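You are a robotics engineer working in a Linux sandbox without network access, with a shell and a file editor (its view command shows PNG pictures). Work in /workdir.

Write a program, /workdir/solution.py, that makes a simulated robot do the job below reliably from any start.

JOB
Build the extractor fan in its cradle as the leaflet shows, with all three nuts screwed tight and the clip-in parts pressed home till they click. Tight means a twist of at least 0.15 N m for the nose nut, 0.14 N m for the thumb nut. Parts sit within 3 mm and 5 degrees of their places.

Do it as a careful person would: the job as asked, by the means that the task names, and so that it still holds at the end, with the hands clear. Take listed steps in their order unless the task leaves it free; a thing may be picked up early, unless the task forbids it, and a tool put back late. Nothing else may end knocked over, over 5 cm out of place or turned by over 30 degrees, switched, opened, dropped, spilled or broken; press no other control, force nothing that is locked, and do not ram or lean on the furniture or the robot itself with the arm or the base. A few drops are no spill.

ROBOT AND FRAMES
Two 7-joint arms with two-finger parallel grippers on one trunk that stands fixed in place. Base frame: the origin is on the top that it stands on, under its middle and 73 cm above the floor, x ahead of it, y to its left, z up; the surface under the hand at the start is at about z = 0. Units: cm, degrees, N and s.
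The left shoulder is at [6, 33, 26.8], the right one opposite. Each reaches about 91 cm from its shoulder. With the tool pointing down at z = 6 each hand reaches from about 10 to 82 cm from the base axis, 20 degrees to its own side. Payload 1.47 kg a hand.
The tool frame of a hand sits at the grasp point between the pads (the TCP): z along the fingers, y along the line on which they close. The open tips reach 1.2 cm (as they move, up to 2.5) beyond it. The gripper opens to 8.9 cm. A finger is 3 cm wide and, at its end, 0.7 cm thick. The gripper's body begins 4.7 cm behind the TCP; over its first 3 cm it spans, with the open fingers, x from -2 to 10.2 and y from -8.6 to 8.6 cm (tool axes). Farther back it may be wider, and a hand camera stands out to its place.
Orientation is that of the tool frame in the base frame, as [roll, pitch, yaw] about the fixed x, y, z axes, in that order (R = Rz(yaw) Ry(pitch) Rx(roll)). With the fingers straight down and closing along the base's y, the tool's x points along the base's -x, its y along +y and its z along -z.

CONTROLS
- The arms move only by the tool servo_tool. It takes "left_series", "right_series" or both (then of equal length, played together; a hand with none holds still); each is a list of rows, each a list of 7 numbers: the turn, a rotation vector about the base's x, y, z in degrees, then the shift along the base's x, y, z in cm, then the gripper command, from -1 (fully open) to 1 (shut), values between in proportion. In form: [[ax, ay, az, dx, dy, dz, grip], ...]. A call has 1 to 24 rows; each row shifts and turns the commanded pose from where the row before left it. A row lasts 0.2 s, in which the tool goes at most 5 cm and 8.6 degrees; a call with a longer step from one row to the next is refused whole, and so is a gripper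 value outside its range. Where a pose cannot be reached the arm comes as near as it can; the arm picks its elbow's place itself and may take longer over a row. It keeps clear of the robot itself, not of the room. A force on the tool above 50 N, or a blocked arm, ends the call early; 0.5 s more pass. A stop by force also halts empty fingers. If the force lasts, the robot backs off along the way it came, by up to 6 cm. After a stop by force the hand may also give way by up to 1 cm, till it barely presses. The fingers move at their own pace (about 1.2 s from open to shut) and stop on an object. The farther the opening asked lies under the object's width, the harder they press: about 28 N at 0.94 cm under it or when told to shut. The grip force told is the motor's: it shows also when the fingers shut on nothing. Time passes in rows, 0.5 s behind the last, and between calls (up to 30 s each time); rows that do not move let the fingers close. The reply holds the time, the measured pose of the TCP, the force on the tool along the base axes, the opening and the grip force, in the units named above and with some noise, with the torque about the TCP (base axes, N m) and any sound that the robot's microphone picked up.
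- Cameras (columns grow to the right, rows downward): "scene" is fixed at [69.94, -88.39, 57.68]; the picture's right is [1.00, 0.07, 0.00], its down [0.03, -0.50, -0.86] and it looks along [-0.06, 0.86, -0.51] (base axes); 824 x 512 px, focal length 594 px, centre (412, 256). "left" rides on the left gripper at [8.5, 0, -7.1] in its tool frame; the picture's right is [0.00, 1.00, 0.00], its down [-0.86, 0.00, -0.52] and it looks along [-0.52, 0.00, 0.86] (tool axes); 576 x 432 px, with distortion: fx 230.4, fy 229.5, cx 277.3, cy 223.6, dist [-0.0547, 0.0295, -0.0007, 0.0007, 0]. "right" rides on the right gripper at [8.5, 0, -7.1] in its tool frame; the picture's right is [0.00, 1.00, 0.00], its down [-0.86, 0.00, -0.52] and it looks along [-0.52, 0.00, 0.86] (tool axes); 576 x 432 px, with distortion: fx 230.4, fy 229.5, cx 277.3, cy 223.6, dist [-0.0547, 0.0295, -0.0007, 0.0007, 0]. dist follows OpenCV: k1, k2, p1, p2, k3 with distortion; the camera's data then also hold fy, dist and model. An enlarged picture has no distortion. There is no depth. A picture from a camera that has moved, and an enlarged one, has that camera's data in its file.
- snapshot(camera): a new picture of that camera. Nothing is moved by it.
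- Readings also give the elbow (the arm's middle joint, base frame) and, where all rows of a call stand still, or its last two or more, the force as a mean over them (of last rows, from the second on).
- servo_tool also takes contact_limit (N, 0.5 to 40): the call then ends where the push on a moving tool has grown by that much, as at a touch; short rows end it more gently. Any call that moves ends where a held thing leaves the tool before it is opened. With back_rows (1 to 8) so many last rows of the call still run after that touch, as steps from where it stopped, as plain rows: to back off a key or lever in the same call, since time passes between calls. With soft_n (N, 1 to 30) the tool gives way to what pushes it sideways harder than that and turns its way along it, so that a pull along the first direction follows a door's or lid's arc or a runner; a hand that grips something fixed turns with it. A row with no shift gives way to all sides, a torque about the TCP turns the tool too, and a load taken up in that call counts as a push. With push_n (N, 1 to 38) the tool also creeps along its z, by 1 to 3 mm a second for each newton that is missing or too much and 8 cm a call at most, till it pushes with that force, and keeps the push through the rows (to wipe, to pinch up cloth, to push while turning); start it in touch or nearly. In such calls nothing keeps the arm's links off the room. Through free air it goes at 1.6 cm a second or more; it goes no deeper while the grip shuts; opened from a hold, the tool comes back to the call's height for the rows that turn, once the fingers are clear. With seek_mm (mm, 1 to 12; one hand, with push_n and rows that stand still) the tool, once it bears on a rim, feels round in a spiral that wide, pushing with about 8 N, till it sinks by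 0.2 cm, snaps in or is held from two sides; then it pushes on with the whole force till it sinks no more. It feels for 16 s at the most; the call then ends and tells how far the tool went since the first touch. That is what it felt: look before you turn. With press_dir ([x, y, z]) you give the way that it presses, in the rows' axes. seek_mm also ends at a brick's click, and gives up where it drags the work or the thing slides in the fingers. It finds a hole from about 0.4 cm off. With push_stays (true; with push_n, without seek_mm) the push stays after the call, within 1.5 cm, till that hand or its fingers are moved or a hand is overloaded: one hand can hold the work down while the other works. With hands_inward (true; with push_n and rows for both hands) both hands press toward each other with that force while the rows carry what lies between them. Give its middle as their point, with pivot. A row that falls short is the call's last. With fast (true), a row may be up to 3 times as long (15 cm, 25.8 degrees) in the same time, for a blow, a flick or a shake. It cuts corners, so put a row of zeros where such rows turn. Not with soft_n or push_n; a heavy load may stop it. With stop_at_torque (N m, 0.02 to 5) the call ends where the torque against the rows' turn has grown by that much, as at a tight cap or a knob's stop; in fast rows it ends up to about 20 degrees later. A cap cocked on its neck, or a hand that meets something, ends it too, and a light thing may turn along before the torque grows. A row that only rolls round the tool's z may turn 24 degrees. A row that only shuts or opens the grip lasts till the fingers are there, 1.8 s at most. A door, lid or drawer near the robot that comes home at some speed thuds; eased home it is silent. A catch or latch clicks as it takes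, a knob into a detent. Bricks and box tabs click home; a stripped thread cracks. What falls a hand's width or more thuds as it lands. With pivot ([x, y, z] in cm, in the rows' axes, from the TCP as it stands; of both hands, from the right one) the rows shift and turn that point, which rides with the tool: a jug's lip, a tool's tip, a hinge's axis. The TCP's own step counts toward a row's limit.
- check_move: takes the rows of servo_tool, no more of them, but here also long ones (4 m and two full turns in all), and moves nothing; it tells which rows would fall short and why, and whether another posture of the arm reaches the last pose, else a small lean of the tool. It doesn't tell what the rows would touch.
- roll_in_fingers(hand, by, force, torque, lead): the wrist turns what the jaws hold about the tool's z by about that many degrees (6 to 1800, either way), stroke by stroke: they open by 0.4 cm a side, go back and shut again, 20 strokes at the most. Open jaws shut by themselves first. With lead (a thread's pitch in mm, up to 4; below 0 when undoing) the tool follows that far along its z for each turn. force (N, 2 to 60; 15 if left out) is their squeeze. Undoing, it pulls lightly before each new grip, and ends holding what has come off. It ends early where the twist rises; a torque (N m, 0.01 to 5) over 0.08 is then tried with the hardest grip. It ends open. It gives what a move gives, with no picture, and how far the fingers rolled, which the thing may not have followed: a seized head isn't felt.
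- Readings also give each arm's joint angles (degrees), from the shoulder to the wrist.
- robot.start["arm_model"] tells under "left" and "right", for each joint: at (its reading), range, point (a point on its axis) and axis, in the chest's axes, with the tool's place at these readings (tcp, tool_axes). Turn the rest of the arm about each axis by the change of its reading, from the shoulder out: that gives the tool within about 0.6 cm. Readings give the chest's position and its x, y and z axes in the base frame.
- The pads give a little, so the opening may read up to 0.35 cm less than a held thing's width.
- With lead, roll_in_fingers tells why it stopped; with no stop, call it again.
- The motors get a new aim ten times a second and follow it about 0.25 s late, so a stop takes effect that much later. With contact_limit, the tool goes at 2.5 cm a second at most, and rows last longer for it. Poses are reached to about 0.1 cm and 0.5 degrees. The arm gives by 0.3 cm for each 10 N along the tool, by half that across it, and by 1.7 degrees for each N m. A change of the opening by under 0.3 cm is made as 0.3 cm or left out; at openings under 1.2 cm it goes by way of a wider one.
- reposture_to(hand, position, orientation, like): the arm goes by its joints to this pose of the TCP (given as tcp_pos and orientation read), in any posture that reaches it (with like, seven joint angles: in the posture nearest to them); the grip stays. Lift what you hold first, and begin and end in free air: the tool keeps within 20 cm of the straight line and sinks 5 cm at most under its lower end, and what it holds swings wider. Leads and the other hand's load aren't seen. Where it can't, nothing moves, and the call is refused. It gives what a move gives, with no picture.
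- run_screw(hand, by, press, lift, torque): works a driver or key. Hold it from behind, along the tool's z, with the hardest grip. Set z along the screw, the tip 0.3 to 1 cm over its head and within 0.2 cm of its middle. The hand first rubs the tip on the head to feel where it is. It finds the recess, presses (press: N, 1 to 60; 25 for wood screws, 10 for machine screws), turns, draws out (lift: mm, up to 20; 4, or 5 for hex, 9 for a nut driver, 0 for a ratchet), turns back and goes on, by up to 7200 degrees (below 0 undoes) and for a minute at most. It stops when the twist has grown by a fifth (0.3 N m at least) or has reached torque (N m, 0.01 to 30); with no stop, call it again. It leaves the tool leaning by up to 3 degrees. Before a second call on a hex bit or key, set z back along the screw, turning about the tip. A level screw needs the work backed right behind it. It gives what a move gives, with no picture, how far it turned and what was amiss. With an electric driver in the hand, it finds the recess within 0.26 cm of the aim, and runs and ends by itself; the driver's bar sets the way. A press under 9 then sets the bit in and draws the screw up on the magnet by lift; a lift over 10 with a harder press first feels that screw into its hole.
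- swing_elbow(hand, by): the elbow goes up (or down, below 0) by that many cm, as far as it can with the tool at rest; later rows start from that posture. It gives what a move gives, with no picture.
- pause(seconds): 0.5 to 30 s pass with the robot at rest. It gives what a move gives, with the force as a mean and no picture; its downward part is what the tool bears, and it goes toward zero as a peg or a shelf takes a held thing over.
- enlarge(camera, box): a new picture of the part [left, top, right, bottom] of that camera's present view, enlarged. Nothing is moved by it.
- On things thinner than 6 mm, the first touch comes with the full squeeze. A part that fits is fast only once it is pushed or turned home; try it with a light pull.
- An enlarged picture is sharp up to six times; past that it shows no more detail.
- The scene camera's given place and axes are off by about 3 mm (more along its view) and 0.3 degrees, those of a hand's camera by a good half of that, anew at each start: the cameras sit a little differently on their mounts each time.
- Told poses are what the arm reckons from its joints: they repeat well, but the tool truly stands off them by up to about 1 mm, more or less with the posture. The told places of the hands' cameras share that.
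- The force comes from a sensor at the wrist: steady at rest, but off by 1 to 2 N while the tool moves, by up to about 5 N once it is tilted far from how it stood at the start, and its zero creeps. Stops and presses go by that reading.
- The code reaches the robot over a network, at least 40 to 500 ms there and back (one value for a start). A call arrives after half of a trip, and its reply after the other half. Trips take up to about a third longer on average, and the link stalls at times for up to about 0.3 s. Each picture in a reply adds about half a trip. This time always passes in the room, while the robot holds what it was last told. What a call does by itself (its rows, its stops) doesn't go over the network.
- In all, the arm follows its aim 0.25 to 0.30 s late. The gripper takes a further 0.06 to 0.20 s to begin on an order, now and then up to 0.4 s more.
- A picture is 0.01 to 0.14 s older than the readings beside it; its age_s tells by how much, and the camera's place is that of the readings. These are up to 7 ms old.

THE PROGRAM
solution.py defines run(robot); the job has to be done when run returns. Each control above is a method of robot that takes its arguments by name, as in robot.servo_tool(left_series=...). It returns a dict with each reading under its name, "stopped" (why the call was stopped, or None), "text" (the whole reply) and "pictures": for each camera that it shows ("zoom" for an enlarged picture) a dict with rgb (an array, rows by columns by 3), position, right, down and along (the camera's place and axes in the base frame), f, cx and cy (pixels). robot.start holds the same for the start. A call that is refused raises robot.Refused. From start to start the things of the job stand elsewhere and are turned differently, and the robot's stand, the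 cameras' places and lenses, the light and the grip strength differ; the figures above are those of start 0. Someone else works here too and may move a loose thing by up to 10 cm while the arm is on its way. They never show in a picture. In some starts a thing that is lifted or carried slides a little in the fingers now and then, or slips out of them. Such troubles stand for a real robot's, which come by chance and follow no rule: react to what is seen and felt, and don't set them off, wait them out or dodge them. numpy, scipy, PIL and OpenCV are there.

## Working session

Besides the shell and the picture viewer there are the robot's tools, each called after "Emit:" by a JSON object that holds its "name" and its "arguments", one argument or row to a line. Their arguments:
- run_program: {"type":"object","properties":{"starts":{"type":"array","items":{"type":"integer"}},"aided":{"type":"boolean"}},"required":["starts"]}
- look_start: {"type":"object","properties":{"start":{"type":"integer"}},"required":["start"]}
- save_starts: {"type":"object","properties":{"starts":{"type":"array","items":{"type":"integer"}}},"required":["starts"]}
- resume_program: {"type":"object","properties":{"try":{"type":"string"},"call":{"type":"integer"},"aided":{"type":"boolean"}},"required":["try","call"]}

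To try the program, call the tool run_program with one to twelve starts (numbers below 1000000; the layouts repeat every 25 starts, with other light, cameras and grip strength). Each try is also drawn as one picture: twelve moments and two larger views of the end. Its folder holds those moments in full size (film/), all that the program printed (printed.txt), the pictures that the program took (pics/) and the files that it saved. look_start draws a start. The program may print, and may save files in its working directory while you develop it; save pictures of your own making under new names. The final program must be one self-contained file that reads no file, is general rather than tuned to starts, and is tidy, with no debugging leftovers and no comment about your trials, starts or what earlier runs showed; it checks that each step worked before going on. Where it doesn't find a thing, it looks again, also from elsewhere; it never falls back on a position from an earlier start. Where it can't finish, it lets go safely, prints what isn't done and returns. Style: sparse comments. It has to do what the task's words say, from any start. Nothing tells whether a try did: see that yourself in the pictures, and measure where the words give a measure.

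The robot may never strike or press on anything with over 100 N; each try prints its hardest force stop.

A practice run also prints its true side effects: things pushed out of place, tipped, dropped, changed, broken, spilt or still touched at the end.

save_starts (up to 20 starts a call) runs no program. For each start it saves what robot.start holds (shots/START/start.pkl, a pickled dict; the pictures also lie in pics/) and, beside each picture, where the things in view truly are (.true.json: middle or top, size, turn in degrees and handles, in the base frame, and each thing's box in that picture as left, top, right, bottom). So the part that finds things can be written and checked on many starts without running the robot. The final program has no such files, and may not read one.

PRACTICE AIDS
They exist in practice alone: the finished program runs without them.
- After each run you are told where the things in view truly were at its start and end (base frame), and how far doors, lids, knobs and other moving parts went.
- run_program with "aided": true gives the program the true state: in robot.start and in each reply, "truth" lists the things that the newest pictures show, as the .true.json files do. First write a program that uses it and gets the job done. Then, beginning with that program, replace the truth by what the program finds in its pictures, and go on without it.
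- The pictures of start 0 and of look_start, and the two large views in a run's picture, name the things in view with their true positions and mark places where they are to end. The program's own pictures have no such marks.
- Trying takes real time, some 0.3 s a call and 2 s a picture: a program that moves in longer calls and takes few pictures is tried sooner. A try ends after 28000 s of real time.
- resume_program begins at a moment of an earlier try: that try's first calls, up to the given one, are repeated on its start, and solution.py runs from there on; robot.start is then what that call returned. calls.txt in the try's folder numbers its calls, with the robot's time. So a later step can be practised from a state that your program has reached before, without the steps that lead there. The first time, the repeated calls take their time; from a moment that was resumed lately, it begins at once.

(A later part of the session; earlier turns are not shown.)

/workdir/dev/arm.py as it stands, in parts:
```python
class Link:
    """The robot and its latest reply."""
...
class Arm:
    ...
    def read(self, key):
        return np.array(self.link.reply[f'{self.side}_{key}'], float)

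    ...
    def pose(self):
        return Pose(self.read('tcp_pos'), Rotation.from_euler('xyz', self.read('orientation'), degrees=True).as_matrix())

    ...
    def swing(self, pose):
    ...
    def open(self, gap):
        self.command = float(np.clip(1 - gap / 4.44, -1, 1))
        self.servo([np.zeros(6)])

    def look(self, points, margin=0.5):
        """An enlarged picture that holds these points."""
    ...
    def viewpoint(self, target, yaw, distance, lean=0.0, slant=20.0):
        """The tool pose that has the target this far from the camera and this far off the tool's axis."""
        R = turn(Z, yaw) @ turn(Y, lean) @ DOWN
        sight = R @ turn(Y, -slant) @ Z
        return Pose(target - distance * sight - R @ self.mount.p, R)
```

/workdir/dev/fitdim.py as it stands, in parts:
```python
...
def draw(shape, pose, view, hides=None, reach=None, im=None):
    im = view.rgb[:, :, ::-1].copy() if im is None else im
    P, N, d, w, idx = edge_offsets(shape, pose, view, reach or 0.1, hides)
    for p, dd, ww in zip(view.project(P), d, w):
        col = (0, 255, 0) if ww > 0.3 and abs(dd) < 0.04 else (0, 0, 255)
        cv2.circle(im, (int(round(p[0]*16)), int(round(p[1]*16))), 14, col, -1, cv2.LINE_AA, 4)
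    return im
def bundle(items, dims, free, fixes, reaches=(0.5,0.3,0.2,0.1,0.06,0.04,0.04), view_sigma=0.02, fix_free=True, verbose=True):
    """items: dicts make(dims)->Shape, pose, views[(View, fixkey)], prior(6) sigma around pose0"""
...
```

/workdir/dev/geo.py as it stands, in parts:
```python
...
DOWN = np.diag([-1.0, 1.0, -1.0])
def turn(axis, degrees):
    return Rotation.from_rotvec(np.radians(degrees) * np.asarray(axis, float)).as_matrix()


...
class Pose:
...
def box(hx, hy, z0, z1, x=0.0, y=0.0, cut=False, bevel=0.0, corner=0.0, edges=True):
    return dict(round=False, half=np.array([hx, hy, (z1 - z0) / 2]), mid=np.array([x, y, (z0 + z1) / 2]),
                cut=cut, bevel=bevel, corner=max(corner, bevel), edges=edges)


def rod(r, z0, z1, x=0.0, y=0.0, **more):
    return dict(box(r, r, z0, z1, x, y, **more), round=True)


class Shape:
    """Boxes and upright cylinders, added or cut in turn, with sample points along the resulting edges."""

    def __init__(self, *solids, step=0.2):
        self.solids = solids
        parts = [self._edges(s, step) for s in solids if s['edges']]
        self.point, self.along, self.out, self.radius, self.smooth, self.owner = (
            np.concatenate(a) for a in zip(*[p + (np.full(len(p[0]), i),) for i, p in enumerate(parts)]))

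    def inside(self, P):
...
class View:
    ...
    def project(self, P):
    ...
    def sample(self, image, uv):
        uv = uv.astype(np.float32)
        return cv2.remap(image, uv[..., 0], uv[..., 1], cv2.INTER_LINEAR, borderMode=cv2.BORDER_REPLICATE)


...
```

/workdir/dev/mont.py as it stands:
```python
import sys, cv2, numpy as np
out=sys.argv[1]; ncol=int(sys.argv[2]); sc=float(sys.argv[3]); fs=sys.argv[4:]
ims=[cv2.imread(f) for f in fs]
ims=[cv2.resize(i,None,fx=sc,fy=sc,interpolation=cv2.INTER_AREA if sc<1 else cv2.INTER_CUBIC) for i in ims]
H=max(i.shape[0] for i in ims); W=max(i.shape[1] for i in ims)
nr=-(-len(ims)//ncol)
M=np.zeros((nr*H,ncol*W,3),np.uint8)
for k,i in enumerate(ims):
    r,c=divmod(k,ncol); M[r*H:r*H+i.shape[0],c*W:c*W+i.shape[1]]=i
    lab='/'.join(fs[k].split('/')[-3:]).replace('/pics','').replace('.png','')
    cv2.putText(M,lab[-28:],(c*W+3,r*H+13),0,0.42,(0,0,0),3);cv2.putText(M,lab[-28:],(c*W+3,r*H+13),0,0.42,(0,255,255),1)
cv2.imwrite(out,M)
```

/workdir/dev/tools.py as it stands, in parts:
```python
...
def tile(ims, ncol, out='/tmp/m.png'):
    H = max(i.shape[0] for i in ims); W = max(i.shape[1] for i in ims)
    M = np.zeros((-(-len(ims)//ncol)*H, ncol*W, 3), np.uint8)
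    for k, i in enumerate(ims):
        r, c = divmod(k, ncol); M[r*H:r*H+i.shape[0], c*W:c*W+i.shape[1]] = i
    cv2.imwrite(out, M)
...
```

View /tmp/m.png

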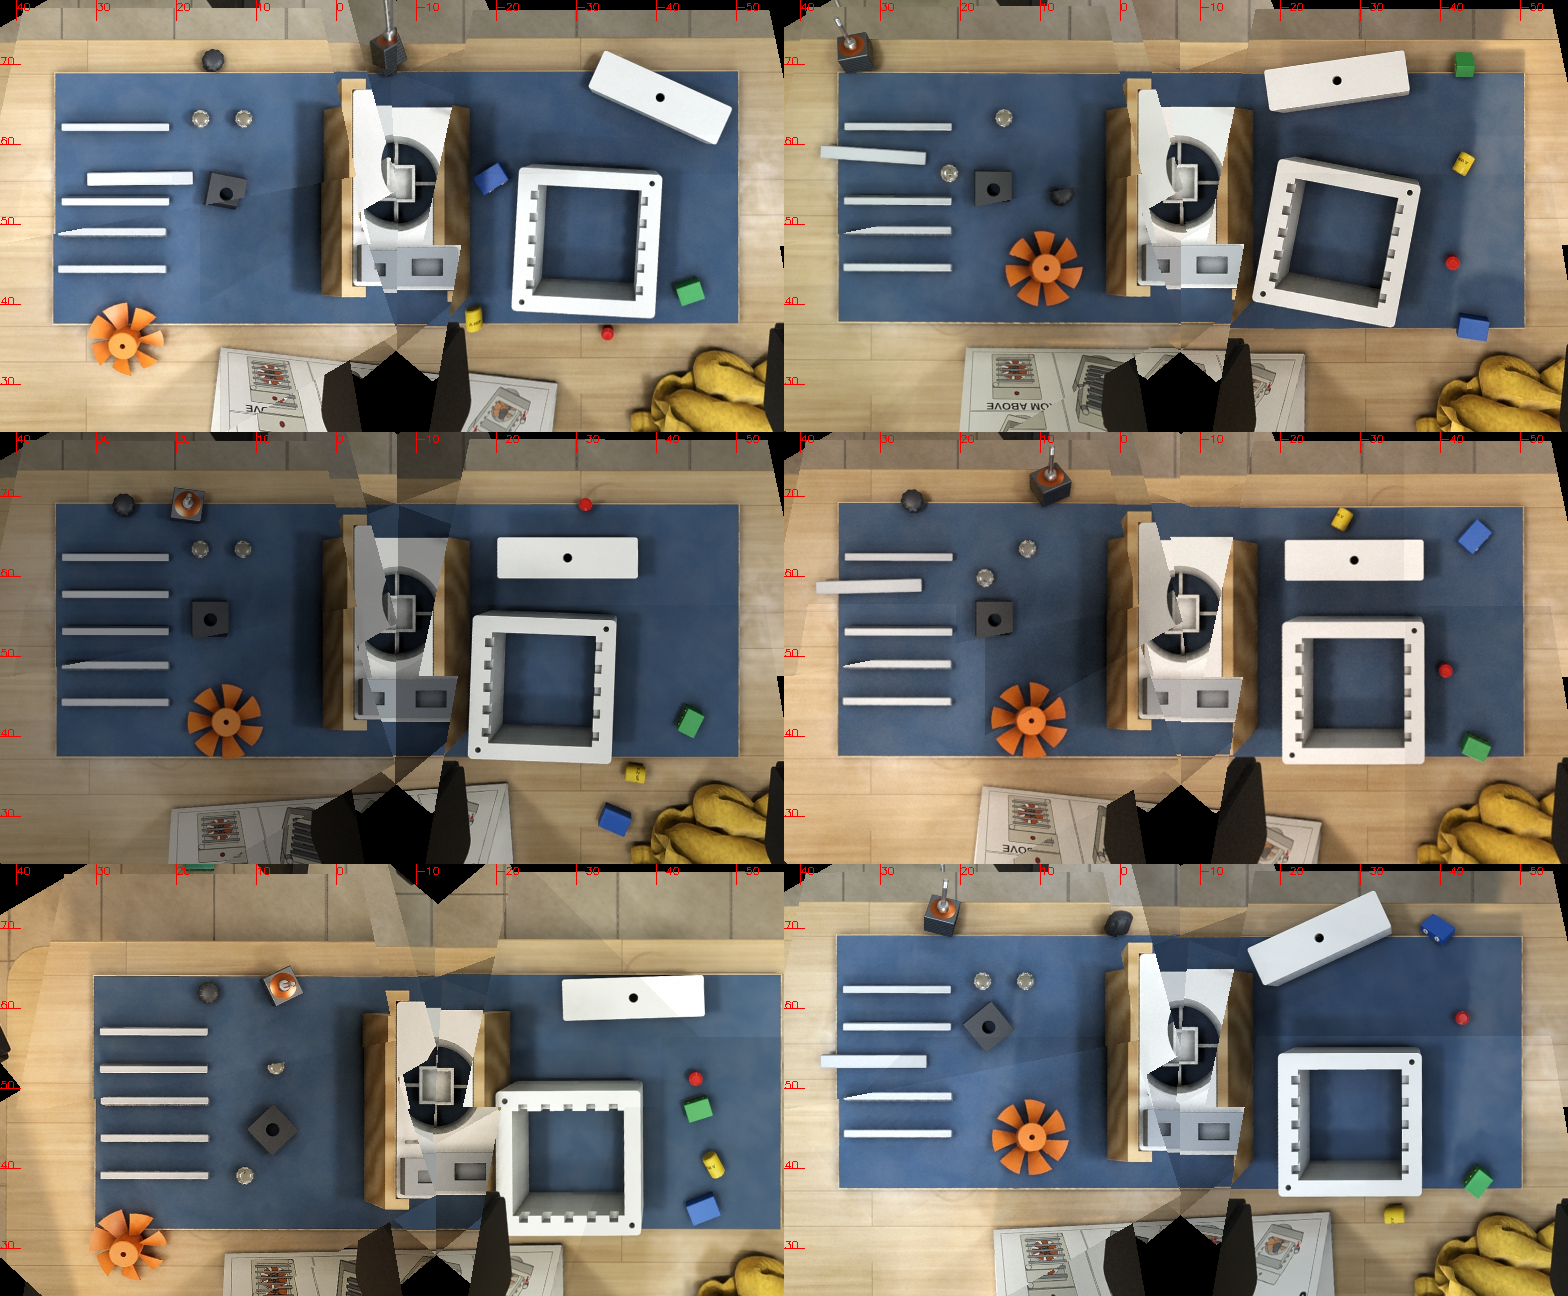

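```bash
cd /workdir/dev; cat > e10.py <<'E'
import pickle
def run(robot):
    link = Link(robot); L, R = Arm(link, 'left'), Arm(link, 'right'); log = []
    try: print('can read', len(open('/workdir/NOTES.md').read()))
    except Exception as e: print(e)
    T = {t['name']: np.array(t['centre']) for t in robot.start['truth']}
    L.swing(Pose([36, 46, 32], turn(Z, 70)@DOWN))
    for n in ('terminal block','capacitor','timer module','pilot lens'):
        for yaw in (-30, -115, -200, -280):
            for lean in (-25, -10, 10):
                if R.swing(R.viewpoint(T[n], yaw, 21, lean)): break
            else: continue
            log.append(('right', n, R.look(T[n], 2.6)))
    pickle.dump([(s, n, dict(rgb=v.rgb, position=v.told.p, right=v.told.R[:,0], down=v.told.R[:,1], along=v.told.R[:,2], f=v.f[0], fy=v.f[1], cx=v.centre[0]+.5, cy=v.centre[1]+.5), (v.tool[0].p, v.tool[0].R, v.tool[1])) for s, n, v in log], open('log.pkl', 'wb'))
E
cat geo.py arm.py e10.py > ../solution.py
python3 - <<'E'
import pickle
m=pickle.load(open('/workdir/shots/0/start.pkl','rb'))['arm_model']['left']
for k,v in m.items(): print(k,v)
E
```

```text
at [53.95, -24.76, -17.88, 124.71, -7.51, 79.1, -140.98]
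range [[-175.0, 175.0], [-116.0, 118.0], [-175.0, 175.0], [-3.0, 181.0], [-175.0, 175.0], [-95.0, 178.0], [-175.0, 175.0]]
point [[6.0, 33.0, 0.0], [6.0, 33.0, 0.0], [-1.22, 42.92, 26.61], [2.75, 40.2, 28.7], [30.64, 18.89, 29.76], [30.64, 18.89, 29.76], [36.54, 14.1, 20.06]]
axis [[0.0, 0.0, -1.0], [0.8085, 0.5885, 0.0], [0.2465, -0.3386, -0.9081], [0.6053, 0.7855, -0.1286], [-0.7625, 0.6186, 0.1894], [0.63, 0.7766, -0.0002], [0.0004, 0.0, 1.0]]
slides [False, False, False, False, False, False, False]
tcp [36.53, 14.1, 5.08]
tool_axes [[-1.0, 0.0005, 0.0004], [0.0005, 1.0, 0.0], [-0.0004, 0.0, -1.0]]
```

Emit:
{"name": "run_program", "arguments": {
  "starts": [10],
  "aided": true
}}

```text
start 10: the program ran to its end; ended at 32 s after 25 calls; force stops 0; side effects: none; picture: runs/016_start10/film.png
truly, at the start (base frame, cm): fan motor middle [62.8, 7.2, 4.9], turned -154.0 degrees; impeller middle [30.4, 25.9, 2.2], turned -31.0 degrees; front frame middle [42.9, -30.2, 3.4], turned 0.0 degrees; motor hood middle [44.8, 8.3, 2.2], turned 134.0 degrees; nose nut middle [62.0, 15.9, 2.2], turned -87.0 degrees; terminal block middle [47.8, -44.9, 2.0], turned 107.0 degrees; capacitor middle [41.0, -46.8, 2.1], turned -60.0 degrees; timer module middle [35.5, -45.6, 1.8], turned -69.0 degrees; wiring cover middle [61.2, -37.3, 3.0], turned -88.0 degrees; pilot lens middle [51.5, -44.6, 2.0], turned 88.0 degrees; thumb nut middle [39.3, 11.6, 2.1], turned 178.0 degrees; thumb nut middle [52.5, 7.9, 2.1], turned -87.0 degrees; grille slat middle [57.3, 22.5, 2.0], turned 90.0 degrees; grille slat middle [52.8, 22.5, 2.0], turned 90.0 degrees; grille slat middle [48.3, 22.5, 2.0], turned 90.0 degrees; grille slat middle [43.8, 22.5, 2.0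], turned 90.0 degrees
truly, at the end (base frame, cm): fan motor middle [62.8, 7.2, 4.9], turned -154.0 degrees; impeller middle [30.4, 25.9, 2.2], turned -31.0 degrees; front frame middle [42.9, -30.2, 3.4], turned 0.0 degrees; motor hood middle [44.8, 8.3, 2.2], turned 134.0 degrees; nose nut middle [62.0, 15.9, 2.2], turned -87.0 degrees; terminal block middle [47.8, -44.9, 2.0], turned 107.0 degrees; capacitor middle [41.0, -46.8, 2.1], turned -60.0 degrees; timer module middle [35.5, -45.6, 1.8], turned -69.0 degrees; wiring cover middle [61.2, -37.3, 3.0], turned -88.0 degrees; pilot lens middle [51.5, -44.6, 2.0], turned 88.0 degrees; thumb nut middle [39.3, 11.6, 2.1], turned 178.0 degrees; thumb nut middle [52.5, 7.9, 2.1], turned -87.0 degrees; grille slat middle [57.3, 22.5, 2.0], turned 90.0 degrees; grille slat middle [52.8, 22.5, 2.0], turned 90.0 degrees; grille slat middle [48.3, 22.5, 2.0], turned 90.0 degrees; grille slat middle [43.8, 22.5, 2.0], turned 90.0 degrees
can read 3106
```

```bash
cd /workdir; cat > dev/v2.py <<'E'
import pickle, sys
exec(open('/workdir/dev/tools.py').read())
log=pickle.load(open('/workdir/runs/016_start10/log.pkl','rb'))
ims=[np.ascontiguousarray(l[2]['rgb'][:,:,::-1]) for l in log]
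print(len(ims))
tile([cv2.resize(i[50:385,110:466],None,fx=.9,fy=.9) for i in ims],4)
E
python3 dev/v2.py && echo ok
```

```text
12
ok
```

View /tmp/m.png

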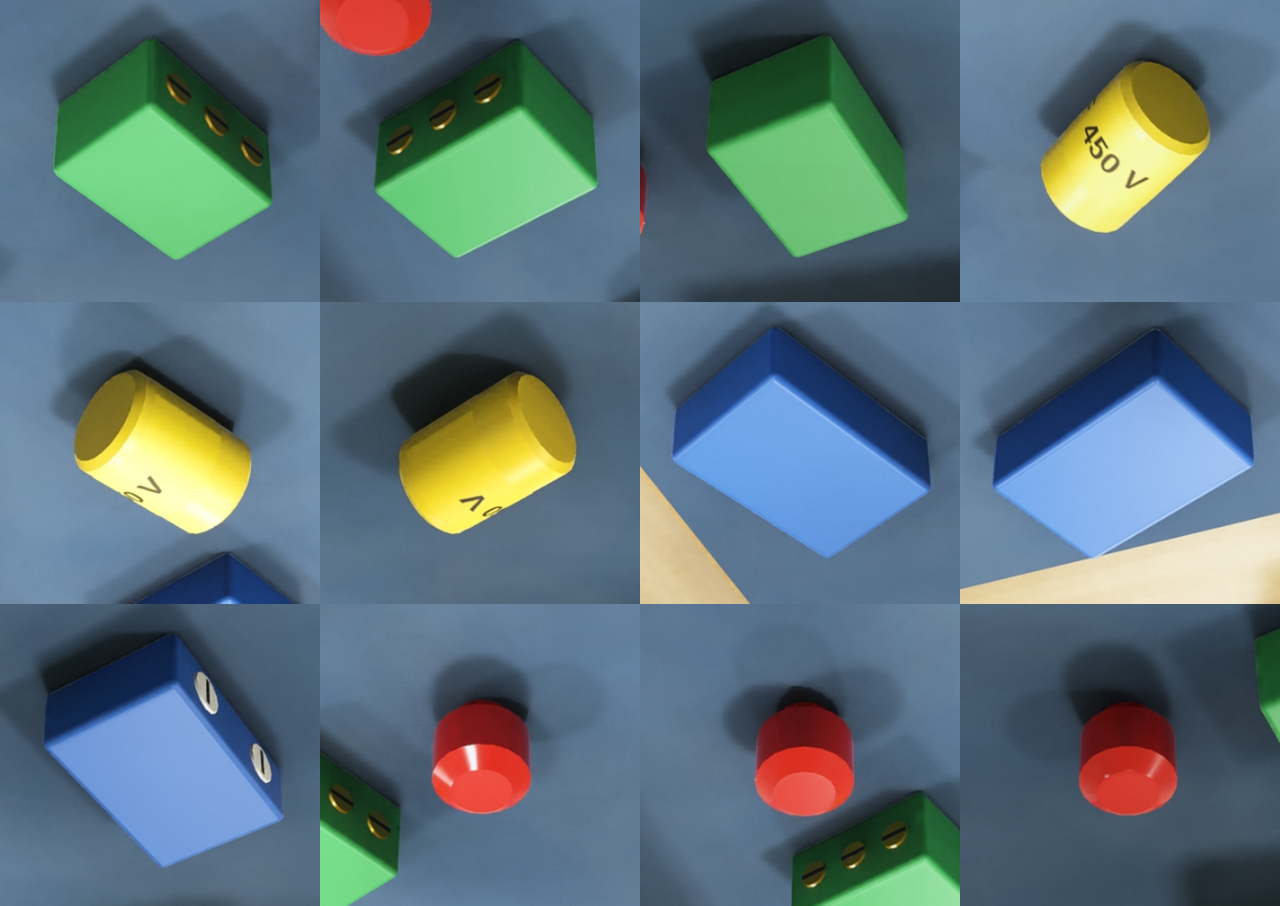

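```bash
cd /workdir; ls runs/002_start0/pics/*.png runs/003_start0/pics/*.png | head -60 | xargs -n1 basename | tr '\n' ' '; cat runs/002_start0/calls.txt | cut -c1-150 | head -30; python3 - <<'E'
import json
for c in ['right','scene']:
  for t in json.load(open(f'/workdir/shots/10/pics/000_{c}.true.json'))['things']:
    if t['name'] in('capacitor','timer module','terminal block','pilot lens'): print(t)
E
```

```text
000_left.png 000_right.png 000_scene.png 001_zoom.png 002_zoom.png 003_zoom.png 004_zoom.png 005_zoom.png 006_zoom.png 007_zoom.png 008_zoom.png 009_zoom.png 000_left.png 000_right.png 000_scene.png 006_right.png 007_zoom.png 008_zoom.png 009_zoom.png 010_zoom.png 011_zoom.png 012_zoom.png 014_zoom.png 015_zoom.png 016_zoom.png 1 0.1 s enlarge
2 0.5 s enlarge
3 0.9 s enlarge
4 1.3 s enlarge
5 1.6 s enlarge
6 2.0 s enlarge
7 2.4 s enlarge
8 2.7 s enlarge
9 3.1 s enlarge
{'name': 'terminal block', 'centre': [47.8, -44.9, 2.0], 'size': [3.0, 1.6, 2.2], 'yaw': 107.0, 'tilt': 90, 'foot_top_z': [1.2, 2.8], 'box': [158, 209, 178, 224]}
{'name': 'capacitor', 'centre': [41.0, -46.8, 2.1], 'size': [1.8, 1.8, 2.5], 'yaw': -60.0, 'tilt': 90, 'foot_top_z': [1.2, 3.0], 'box': [143, 179, 158, 194]}
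{'name': 'timer module', 'centre': [35.5, -45.6, 1.8], 'size': [3.6, 1.2, 2.5], 'yaw': -69.0, 'tilt': 90, 'foot_top_z': [1.2, 2.4], 'box': [136, 149, 163, 169]}
{'name': 'pilot lens', 'centre': [51.5, -44.6, 2.0], 'size': [1.6, 1.6, 1.6], 'yaw': 88.0, 'tilt': 0, 'foot_top_z': [1.2, 2.9], 'box': [169, 228, 178, 236]}
{'name': 'terminal block', 'centre': [47.8, -44.9, 2.0], 'size': [3.0, 1.6, 2.2], 'yaw': 107.0, 'tilt': 90, 'foot_top_z': [1.2, 2.8], 'box': [161, 418, 194, 447]}
{'name': 'capacitor', 'centre': [41.0, -46.8, 2.1], 'size': [1.8, 1.8, 2.5], 'yaw': -60.0, 'tilt': 90, 'foot_top_z': [1.2, 3.0], 'box': [118, 407, 145, 425]}
{'name': 'timer module', 'centre': [35.5, -45.6, 1.8], 'size': [3.6, 1.2, 2.5], 'yaw': -69.0, 'tilt': 90, 'foot_top_z': [1.2, 2.4], 'box': [99, 384, 136, 410]}
{'name': 'pilot lens', 'centre': [51.5, -44.6, 2.0], 'size': [1.6, 1.6, 1.6], 'yaw': 88.0, 'tilt': 0, 'foot_top_z': [1.2, 2.9], 'box': [191, 435, 207, 452]}
```

```bash
cd /workdir; python3 dev/mont.py /tmp/m.png 3 0.7 runs/002_start0/pics/00[1-9]_zoom.png && echo ok
```

```text
ok
```

View /tmp/m.png

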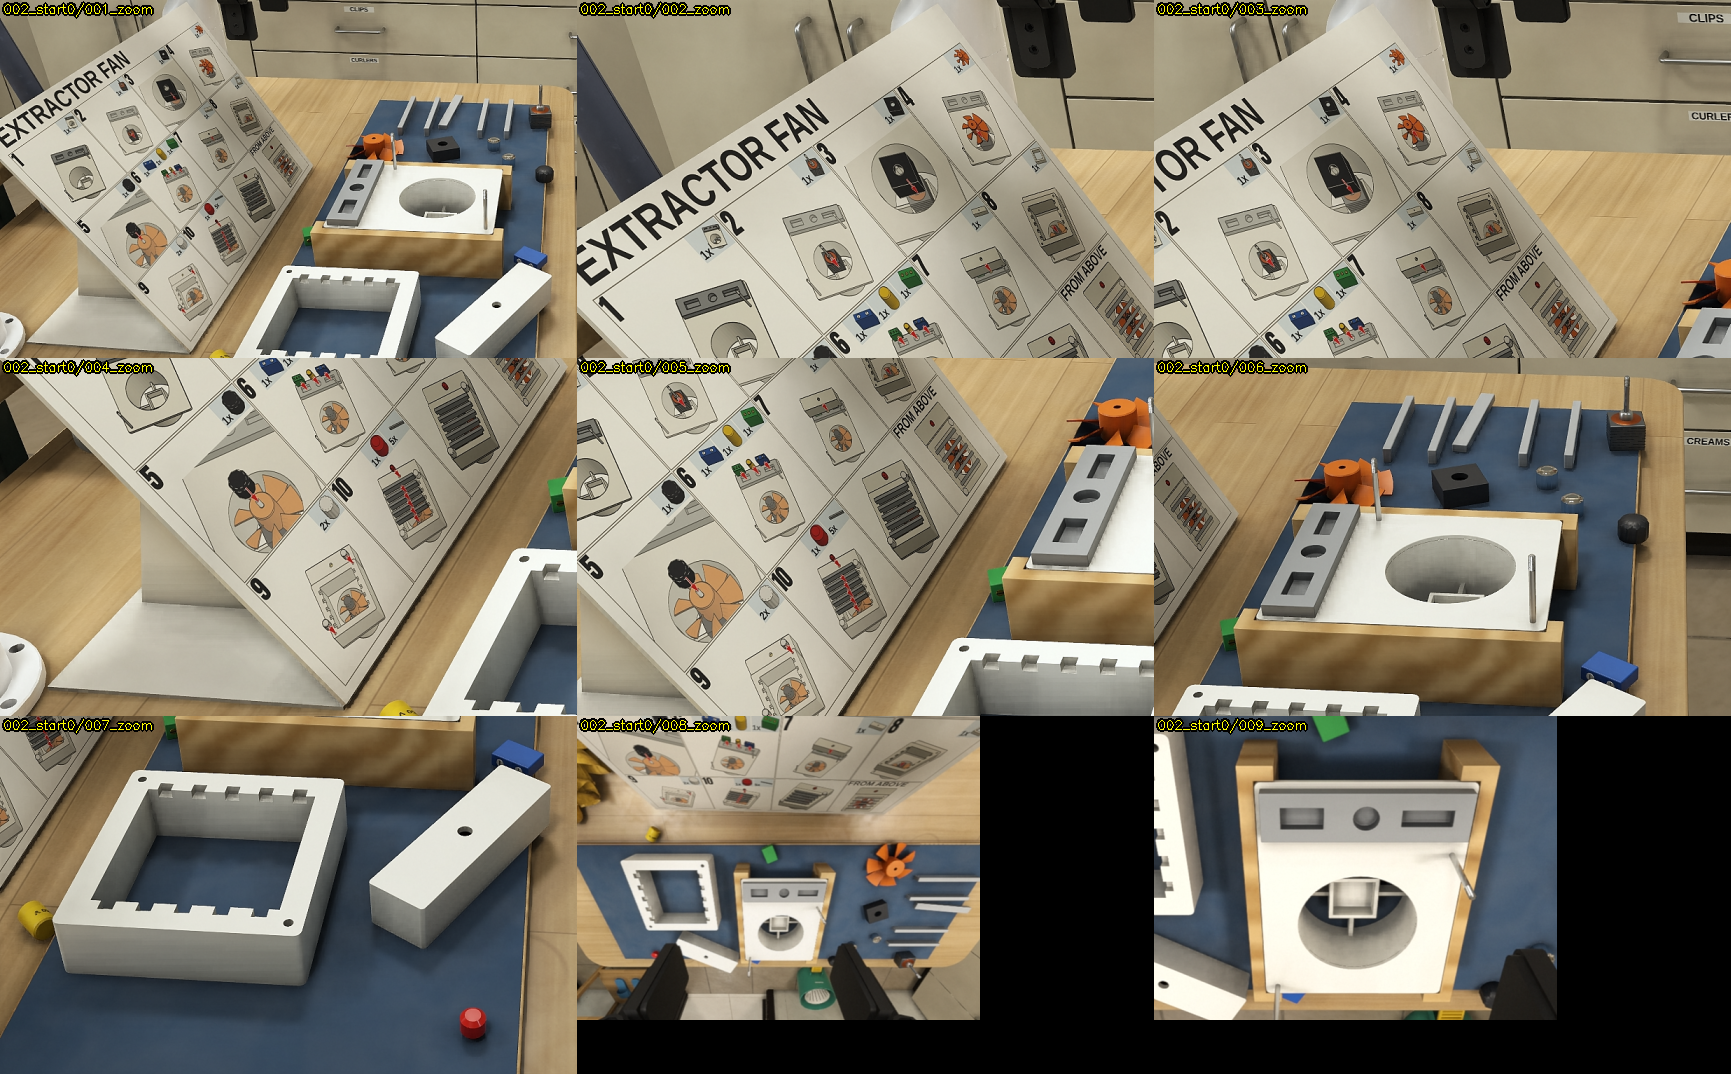

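```bash
cd /workdir/dev; python3 dims1.py | cut -c1-600; python3 dims2.py | cut -c1-500
```

```text
res [0.013 0.891] {}
fix left [-0.158 -0.076 -0.222] [ 0.013  0.132 -0.028]
fix right [ 0.065 -0.271  0.077] [ 0.031  0.019 -0.118]
pose [55.298 -7.528  7.053] [-0.07 -0.01  0.09]
pose [ 47.387 -29.575   1.22 ] [ 0.03 -0.04  0.06]
pose [ 64.692 -25.892   1.187] [ 2.000e-02 -3.000e-02 -3.066e+01]
res [0.007 0.916] {'bx': 1.945, 'by': 7.607, 'bz': 0.985, 'bc': 10.594, 'tx': 0.861, 'ty': 1.557, 'sc': 10.581, 'tc': 4.592, 'mx': 0.662, 'my': 1.857, 'mc': 4.399, 'cr': 0.952, 'duct': 4.982, 'dd': 5.807, 'po': 2.21, 'pi': 1.854, 'pz': 3.804, 'sr': 0.207, 'st': 5.438, 's': 6.946, 'fo': 8.024, 'fx': 6.19, 'fy': 5.789, 'nw': 0.489, 'nl': 6.539, 'nd': 0.7, 'np': 2.5, 'fh': 0.289, 'fs': 6.951, 'cx': 2.338, 'cy': 8.003, 'ch': 0.523, 'chx': 0.001}
fix left [-0.136 -0.02  -0.221] [ 0.104  0.095 -0.004]
fix right [ 0.097 -0.243  0.081] [ 0.081 -0.044 -0.068]
pose [55.294 -7.535  7.096] [-0.01 -0.08  0.  ]
pose [ 47.388 -29.575   1.198] [ 0.02 -0.05 -0.01]
pose [ 64.697 -25.896   1.2  ] [ 1.000e-02 -9.000e-02 -3.071e+01]
[[-0.12, 0.01, 0.0], [-0.09, 0.02, -0.01], [-0.09, 0.04, -0.01], [-0.09, 0.05, -0.0], [-0.12, 0.01, -0.02], [-0.09, 0.03, -0.0], [0.12, -0.05, 0.02], [0.14, -0.04, 0.01], [0.11, -0.01, -0.01], [0.1, -0.03, -0.01], [0.13, -0.04, 0.02], [0.0, 0.02, 0.01], [0.01, 0.01, 0.01], [-0.01, -0.04, -0.0], [0.01, 0.02, 0.02], [0.01, -0.0, -0.0], [-0.02, -0.02, -0.02]]
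res [0.034 0.625] {}
fix left [-0.136 -0.02  -0.221] [ 0.104  0.095 -0.004]
pose [67.637 27.204  1.053] [ 0.2  -0.09  7.61]
pose [52.405 14.908  1.097] [ 0.06 -0.58 23.78]
pose [41.577 14.329  1.181] [-1.35 -1.98  0.03]
pose [68.886  8.25   1.106] [-3.05  1.94 -0.07]
pose [60.407 17.383  1.117] [-0.8   0.44 -0.  ]
pose [48.687 27.504  1.111] [ 0.06  0.18 -0.06]
res [0.013 0.855] {'mb': 1.768, 'mh': 2.81, 'dr': 1.544, 'dh': 2.876, 'cr': 0.598, 'chh': 3.682, 'sr': 0.277, 'sh': 7.417, 'hb': 2.179, 'hh': 2.002, 'hr': 0.802, 'ir': 1.613, 'ih': 2.781, 'ihr': 0.323, 'nr': 1.368, 'nh': 1.553, 'tr': 1.022, 'th': 1.557, 'sx': 0.446, 'sy': 6.484, 'sz': 1.572}
fix left [-0.136 -0.02  -0.221] [ 0.104  0.095 -0.004]
pose [67.613 27.19   1.105] [-0.02 -0.16  7.8 ]
pose [52.403 14.907  1.151] [-0.05 -0.83 23.87]
pose [41.478 14.409  1.219] [ 0.17 -1.58 -0.  ]
pose [68.902  8.276  1.179] [-1.3   0.31 -0.  ]
pose [60.4   17.401  1.194] [-0.    0.09 -0.  ]
pose [48.684 27.501  1.154] [ 0.09  0.17 -0.05]
```

```bash
cd /workdir/dev; cat > dims3.py <<'E'
exec(open('/workdir/dev/fitdim.py').read())
log=pickle.load(open('../runs/016_start10/log.pkl','rb'))
def views(name): return [(View(l[2]), l[0]) for l in log if l[1]==name]
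term=lambda d: Shape(box(d['tx'],d['ty'],0,d['tz'],bevel=0.08),step=0.15)
timer=lambda d: Shape(box(d['mx'],d['my'],0,d['mz'],bevel=0.08),step=0.15)
cap=lambda d: Shape(rod(d['cr'],d['cc'],d['ch']-d['cc']),rod(d['ce'],0,d['ch']),step=0.15)
lens=lambda d: Shape(rod(d['lr'],d['l0'],d['l1']),rod(d['lt'],d['l1'],1.65),rod(.47,0,d['l0']),step=0.15)
dims=dict(tx=1.5,ty=.8,tz=2.2,mx=1.8,my=.6,mz=2.5,cr=.9,cc=.13,ch=2.5,ce=.77,lr=.8,l0=.45,l1=1.35,lt=.5)
def lying(c,yaw,h):
    R=turn(Z,yaw)@turn(X,90); return Pose(np.array(c)-R[:,2]*h/2,R)
pr=[5,5,.05,.02,.02,1]
fixes={'right':np.zeros(6)}
items=[dict(make=term,pose=lying([47.8,-44.9,2],107,2.2),views=views('terminal block'),prior=pr),
 dict(make=timer,pose=lying([35.5,-45.6,1.8],-69,2.5),views=views('timer module'),prior=pr),
 dict(make=cap,pose=lying([41,-46.8,2.1],-60,2.5),views=views('capacitor'),prior=pr),
 dict(make=lens,pose=Pose([51.5,-44.6,1.2]),views=views('pilot lens'),prior=[5,5,.05,.02,.02,.001])]
bundle(items,dims,[],fixes,reaches=(0.5,0.4,0.3,0.2,0.2))
av=bundle(items,dims,list(dims),fixes,reaches=(0.2,0.2,0.15,0.1,0.1,0.08,0.06,0.06))
ims=[draw(it['make'](dims),it['pose'],v)[50:385,110:466] for it in items for v,k in it['views']]
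out=[cv2.resize(i,None,fx=.8,fy=.8) for i in ims]
it=items[2]
a=np.radians(np.arange(-180,180,1.3)); z=np.arange(2.5,0,-.02)
P=it['pose'](np.stack(np.broadcast_arrays(.9*np.sin(a)[None],.9*np.cos(a)[None],z[:,None]),-1))
out+= [v.sample(v.rgb,v.project(P))[:,:,::-1] for v,k in it['views']]
tile(out,5)
E
python3 dims3.py
```

```text
res [0.01  0.921] {}
fix right [-0.082  0.034  0.199] [0.137 0.03  0.073]
pose [ 46.72  -45.273   1.984] [ 89.76   0.19 107.05]
pose [ 36.669 -45.187   1.764] [ 90.85  -0.2  -68.66]
pose [ 42.095 -46.236   2.11 ] [ 89.68   0.   -60.82]
pose [ 51.513 -44.65    1.245] [-0.01  0.08 -0.  ]
res [0.006 0.96 ] {'tx': 1.508, 'ty': 0.794, 'tz': 2.205, 'mx': 1.807, 'my': 0.603, 'mz': 2.498, 'cr': 0.915, 'cc': 0.118, 'ch': 2.54, 'ce': 0.785, 'lr': 0.804, 'l0': 0.46, 'l1': 1.38, 'lt': 0.511}
fix right [-0.067  0.034  0.064] [0.064 0.    0.023]
pose [ 46.715 -45.279   1.995] [ 8.9450e+01 -4.0000e-02  1.0701e+02]
pose [ 36.677 -45.193   1.78 ] [ 9.084e+01 -7.000e-02 -6.883e+01]
pose [ 42.105 -46.222   2.096] [ 89.92   0.   -60.8 ]
pose [ 51.512 -44.65    1.23 ] [0.   0.08 0.  ]
```

View /tmp/m.png

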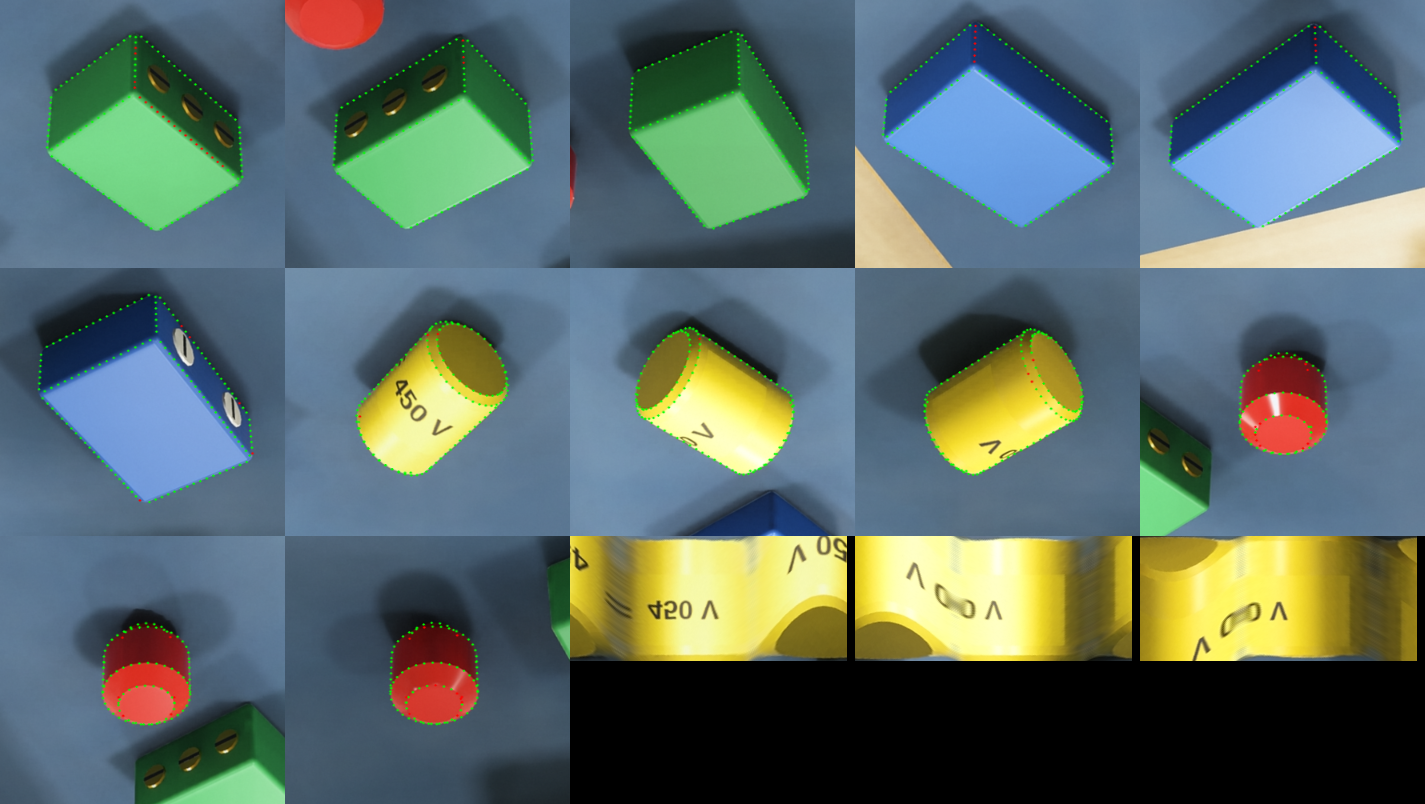

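```bash
cd /workdir; mkdir -p src
cat > src/a_geo.py <<'E'
"""Builds the extractor fan with two arms, from pictures of the hand cameras and by touch. Units: cm, degrees, N."""
from itertools import product

import cv2
import numpy as np
from scipy.spatial.transform import Rotation

X, Y, Z = EYE = np.eye(3)
DOWN = np.diag([-1.0, 1.0, -1.0])
CORNERS = np.array(list(product((-1, 1), repeat=3)), float)


# ---------------------------------------------------------------- geometry

def turn(axis, degrees):
    return Rotation.from_rotvec(np.radians(degrees) * np.asarray(axis, float)).as_matrix()


def turn_between(a, b):
    """Rotation vector, in radians, that takes orientation a to b."""
    return Rotation.from_matrix(b @ a.T).as_rotvec()


def length(v):
    return np.linalg.norm(v, axis=-1)


def unit(v):
    return v / np.maximum(length(v), 1e-9)[..., None]


def angle(a, b):
    return float(np.degrees(np.arccos(np.clip(unit(a) @ unit(b), -1, 1))))


def wrap(a, period=360.0):
    return (a + period / 2) % period - period / 2


class Pose:
    def __init__(self, p=(0, 0, 0), R=EYE):
        self.p, self.R = np.array(p, float), np.array(R, float)

    def __call__(self, points):
        return np.asarray(points, float) @ self.R.T + self.p

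    def __mul__(self, other):
        return Pose(self(other.p), self.R @ other.R)

    def local(self, points):
        return (np.asarray(points, float) - self.p) @ self.R

    def inv(self):
        return Pose(-self.p @ self.R, self.R.T)

    def shifted(self, by):
        return Pose(self.p + by, self.R)

    def nudged(self, step):
        return Pose(self.p + step[:3], Rotation.from_rotvec(step[3:]).as_matrix() @ self.R)

    def step_to(self, other):
        return np.r_[other.p - self.p, turn_between(self.R, other.R)]

    @property
    def yaw(self):
        return float(np.degrees(np.arctan2(self.R[1, 0] - self.R[0, 1], self.R[0, 0] + self.R[1, 1])))

    @property
    def tilt(self):
        return angle(self.R[:, 2], Z)


class Blocks:
    """Oriented boxes that stand in for a body when clearance or line of sight is checked."""

    def __init__(self, mid=(), half=(), axes=None):
        self.mid, self.half = np.reshape(mid, (-1, 3)), np.reshape(half, (-1, 3))
        self.axes = np.tile(EYE, (len(self.mid), 1, 1)) if axes is None else np.reshape(axes, (-1, 3, 3))

    @staticmethod
    def spanning(*spans):
        """Each span is (x0, x1, y0, y1, z0, z1)."""
        ends = np.reshape(spans, (-1, 3, 2)).astype(float)
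        return Blocks(ends.mean(2), np.ptp(ends, axis=2) / 2)

    @staticmethod
    def disc(r, z0, z1):
        return Blocks.spanning((-r, r, -0.41 * r, 0.41 * r, z0, z1)).around(0, 45, 90, 135)

    def around(self, *yaws):
        return sum((self.at(Pose(R=turn(Z, yaw))) for yaw in yaws), Blocks())

    def __add__(self, other):
        return Blocks(np.r_[self.mid, other.mid], np.r_[self.half, other.half], np.r_[self.axes, other.axes])

    def __getitem__(self, index):
        return Blocks(self.mid[index], self.half[index], self.axes[index])

    def at(self, pose):
        return Blocks(pose(self.mid), self.half, self.axes @ pose.R.T)

    def grown(self, by):
        return Blocks(self.mid, self.half + by, self.axes)

    @property
    def corners(self):
        return (self.mid[:, None] + (CORNERS * self.half[:, None]) @ self.axes).reshape(-1, 3)

    def distance(self, points):
        """From each point to each box."""
        local = np.einsum('bij,...bj->...bi', self.axes, points[..., None, :] - self.mid)
        return length(np.maximum(np.abs(local) - self.half, 0))

    def clearance(self, other, most=2.0):
        """The least gap between the two sets, by separating axes."""
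        i, j = np.nonzero(other.distance(self.mid) - length(self.half)[:, None] < most)
        if not len(i):
            return most
        a, b = self[i], other[j]
        crossed = np.cross(a.axes[:, :, None], b.axes[:, None]).reshape(-1, 9, 3) + 1e-7
        ways = unit(np.concatenate([a.axes, b.axes, crossed], 1))
        spread = sum(np.abs(ways @ s.axes.transpose(0, 2, 1)) @ s.half[..., None] for s in (a, b))
        return min(most, (np.abs(ways @ (a.mid - b.mid)[..., None]) - spread).max(1).min())

    def hide(self, eye, points):
        hidden = np.zeros(points.shape[:-1], bool)
        for mid, half, axes in zip(self.mid, self.half, self.axes):
            start, way = axes @ (eye - mid), (points - eye) @ axes.T + 1e-9
            a, b = (-half - start) / way, (half - start) / way
            hidden |= np.maximum(np.minimum(a, b).max(-1), 0) < np.minimum(np.maximum(a, b).min(-1), 1)
        return hidden


def box(hx, hy, z0, z1, x=0.0, y=0.0, cut=False, bevel=0.0, corner=0.0, edges=True):
    return dict(round=False, half=np.array([hx, hy, (z1 - z0) / 2]), mid=np.array([x, y, (z0 + z1) / 2]),
                cut=cut, bevel=bevel, corner=max(corner, bevel), edges=edges)


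def rod(r, z0, z1, x=0.0, y=0.0, **more):
    return dict(box(r, r, z0, z1, x, y, **more), round=True)


class Shape:
    """Boxes and upright cylinders, added or cut in turn, with sample points along the resulting edges."""
    RAY = 0.06 * np.arange(1, 19) ** 1.7

    def __init__(self, *solids, step=0.15):
        self.solids = solids
        self.point, self.along, self.out, self.radius, self.smooth = (
            np.concatenate(a) for a in zip(*[self._edges(s, step) for s in solids if s['edges']]))

    def inside(self, points):
        result = np.zeros(points.shape[:-1], bool)
        for s in self.solids:
            d = np.abs(points - s['mid'])
            hit = d[..., 2] < s['half'][2]
            if s['round']:
                hit &= d[..., 0] ** 2 + d[..., 1] ** 2 < s['half'][0] ** 2
            else:
                hit &= (d[..., 0] < s['half'][0]) & (d[..., 1] < s['half'][1])
            result = result & ~hit if s['cut'] else result | hit
        return result

    def _edges(self, s, step):
        half, rows, sides = s['half'], [], []

        def spread(h, spare):
            h = max(h - spare, 0.01)
            n = max(2, int(round(2 * h / step)))
            return (np.arange(n) + 0.5) * 2 * h / n - h
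        if s['round']:
            n = max(12, int(2 * np.pi * half[0] / step))
            for a in np.arange(n) * 2 * np.pi / n:
                e = np.array([np.cos(a), np.sin(a), 0])
                rows += [(e * half[0] + k * half[2] * Z, np.cross(Z, e), e, Z) for k in (-1, 1)]
            if not s['cut'] and half[2] > step:
                sides = [z for z in spread(half[2], s['bevel']) if not self.inside(s['mid'] + [half[0] + 0.03, 0, z])]
        else:
            for i, j, k in product(range(3), (-1, 1), (-1, 1)):
                t, a, b = np.roll(EYE, -i, 0)
                rows += [(t * u + (a * j + b * k) * half, t, a, b)
                         for u in spread(half[i], s['corner' if i < 2 else 'bevel'])]
        p, t, a, b = (np.array(v) for v in zip(*rows))
        p = p + s['mid']
        quads = np.stack([a + b, a - b, b - a, -a - b], 1)
        filled = self.inside(p[:, None] + 0.02 * quads)
        keep = filled.sum(1) == 1
        out, t = -unit((quads * filled[..., None]).sum(1))[keep], t[keep]
        r = np.where(t[:, 2] > 0.5, s['corner'], s['bevel'])
        p = p[keep] - out * r[:, None] * 2 ** 0.5
        if sides:
            c = np.repeat(s['mid'] + np.outer(sides, Z), 2, 0)
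            p, t, r = np.r_[p, c], np.r_[t, np.tile(Z, (len(c), 1))], np.r_[r, np.full(len(c), half[0])]
            out = np.r_[out, np.tile([X, -X], (len(sides), 1))]
        return p, t, out, r, np.arange(len(p)) >= keep.sum()

    def seen_from(self, eye):
        """The edge points in view, their normals across the line of sight, and the edges' directions."""
        normal = unit(np.cross(self.along, self.point - eye))
        lean = (normal * self.out).sum(1)
        normal *= np.where(lean < 0, -1, 1)[:, None]
        outline = self.smooth | (np.abs(lean) > 0.707)
        point = self.point + self.radius[:, None] * np.where(outline[:, None], normal, self.out)
        lift = np.where(self.smooth[:, None], normal, self.out) * (0.02 + 0.42 * self.radius * ~self.smooth)[:, None]
        sight = unit(eye - point)
        hidden = self.inside((point + lift)[:, None] + sight[:, None] * self.RAY[:, None]).any(1)
        vague = (np.abs((sight * self.along).sum(1)) > 0.95) | (~outline & (self.radius > 0.16))
        shown = ~hidden & ~vague
        return point[shown], normal[shown], self.along[shown]
E
cat > dev/v3.py <<'E'
import pickle, sys
exec(open('/workdir/dev/tools.py').read())
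log=pickle.load(open('/workdir/runs/009_start0/log.pkl','rb'))
ims=[np.ascontiguousarray(l[2]['rgb'][:,:,::-1]) for l in log if l[1] in ('fan motor','impeller','nose nut','thumb nut')]
tile([cv2.resize(i[:,70:506],None,fx=.7,fy=.7) for i in ims],6)
E
python3 dev/v3.py
```

```text
(no output)
```

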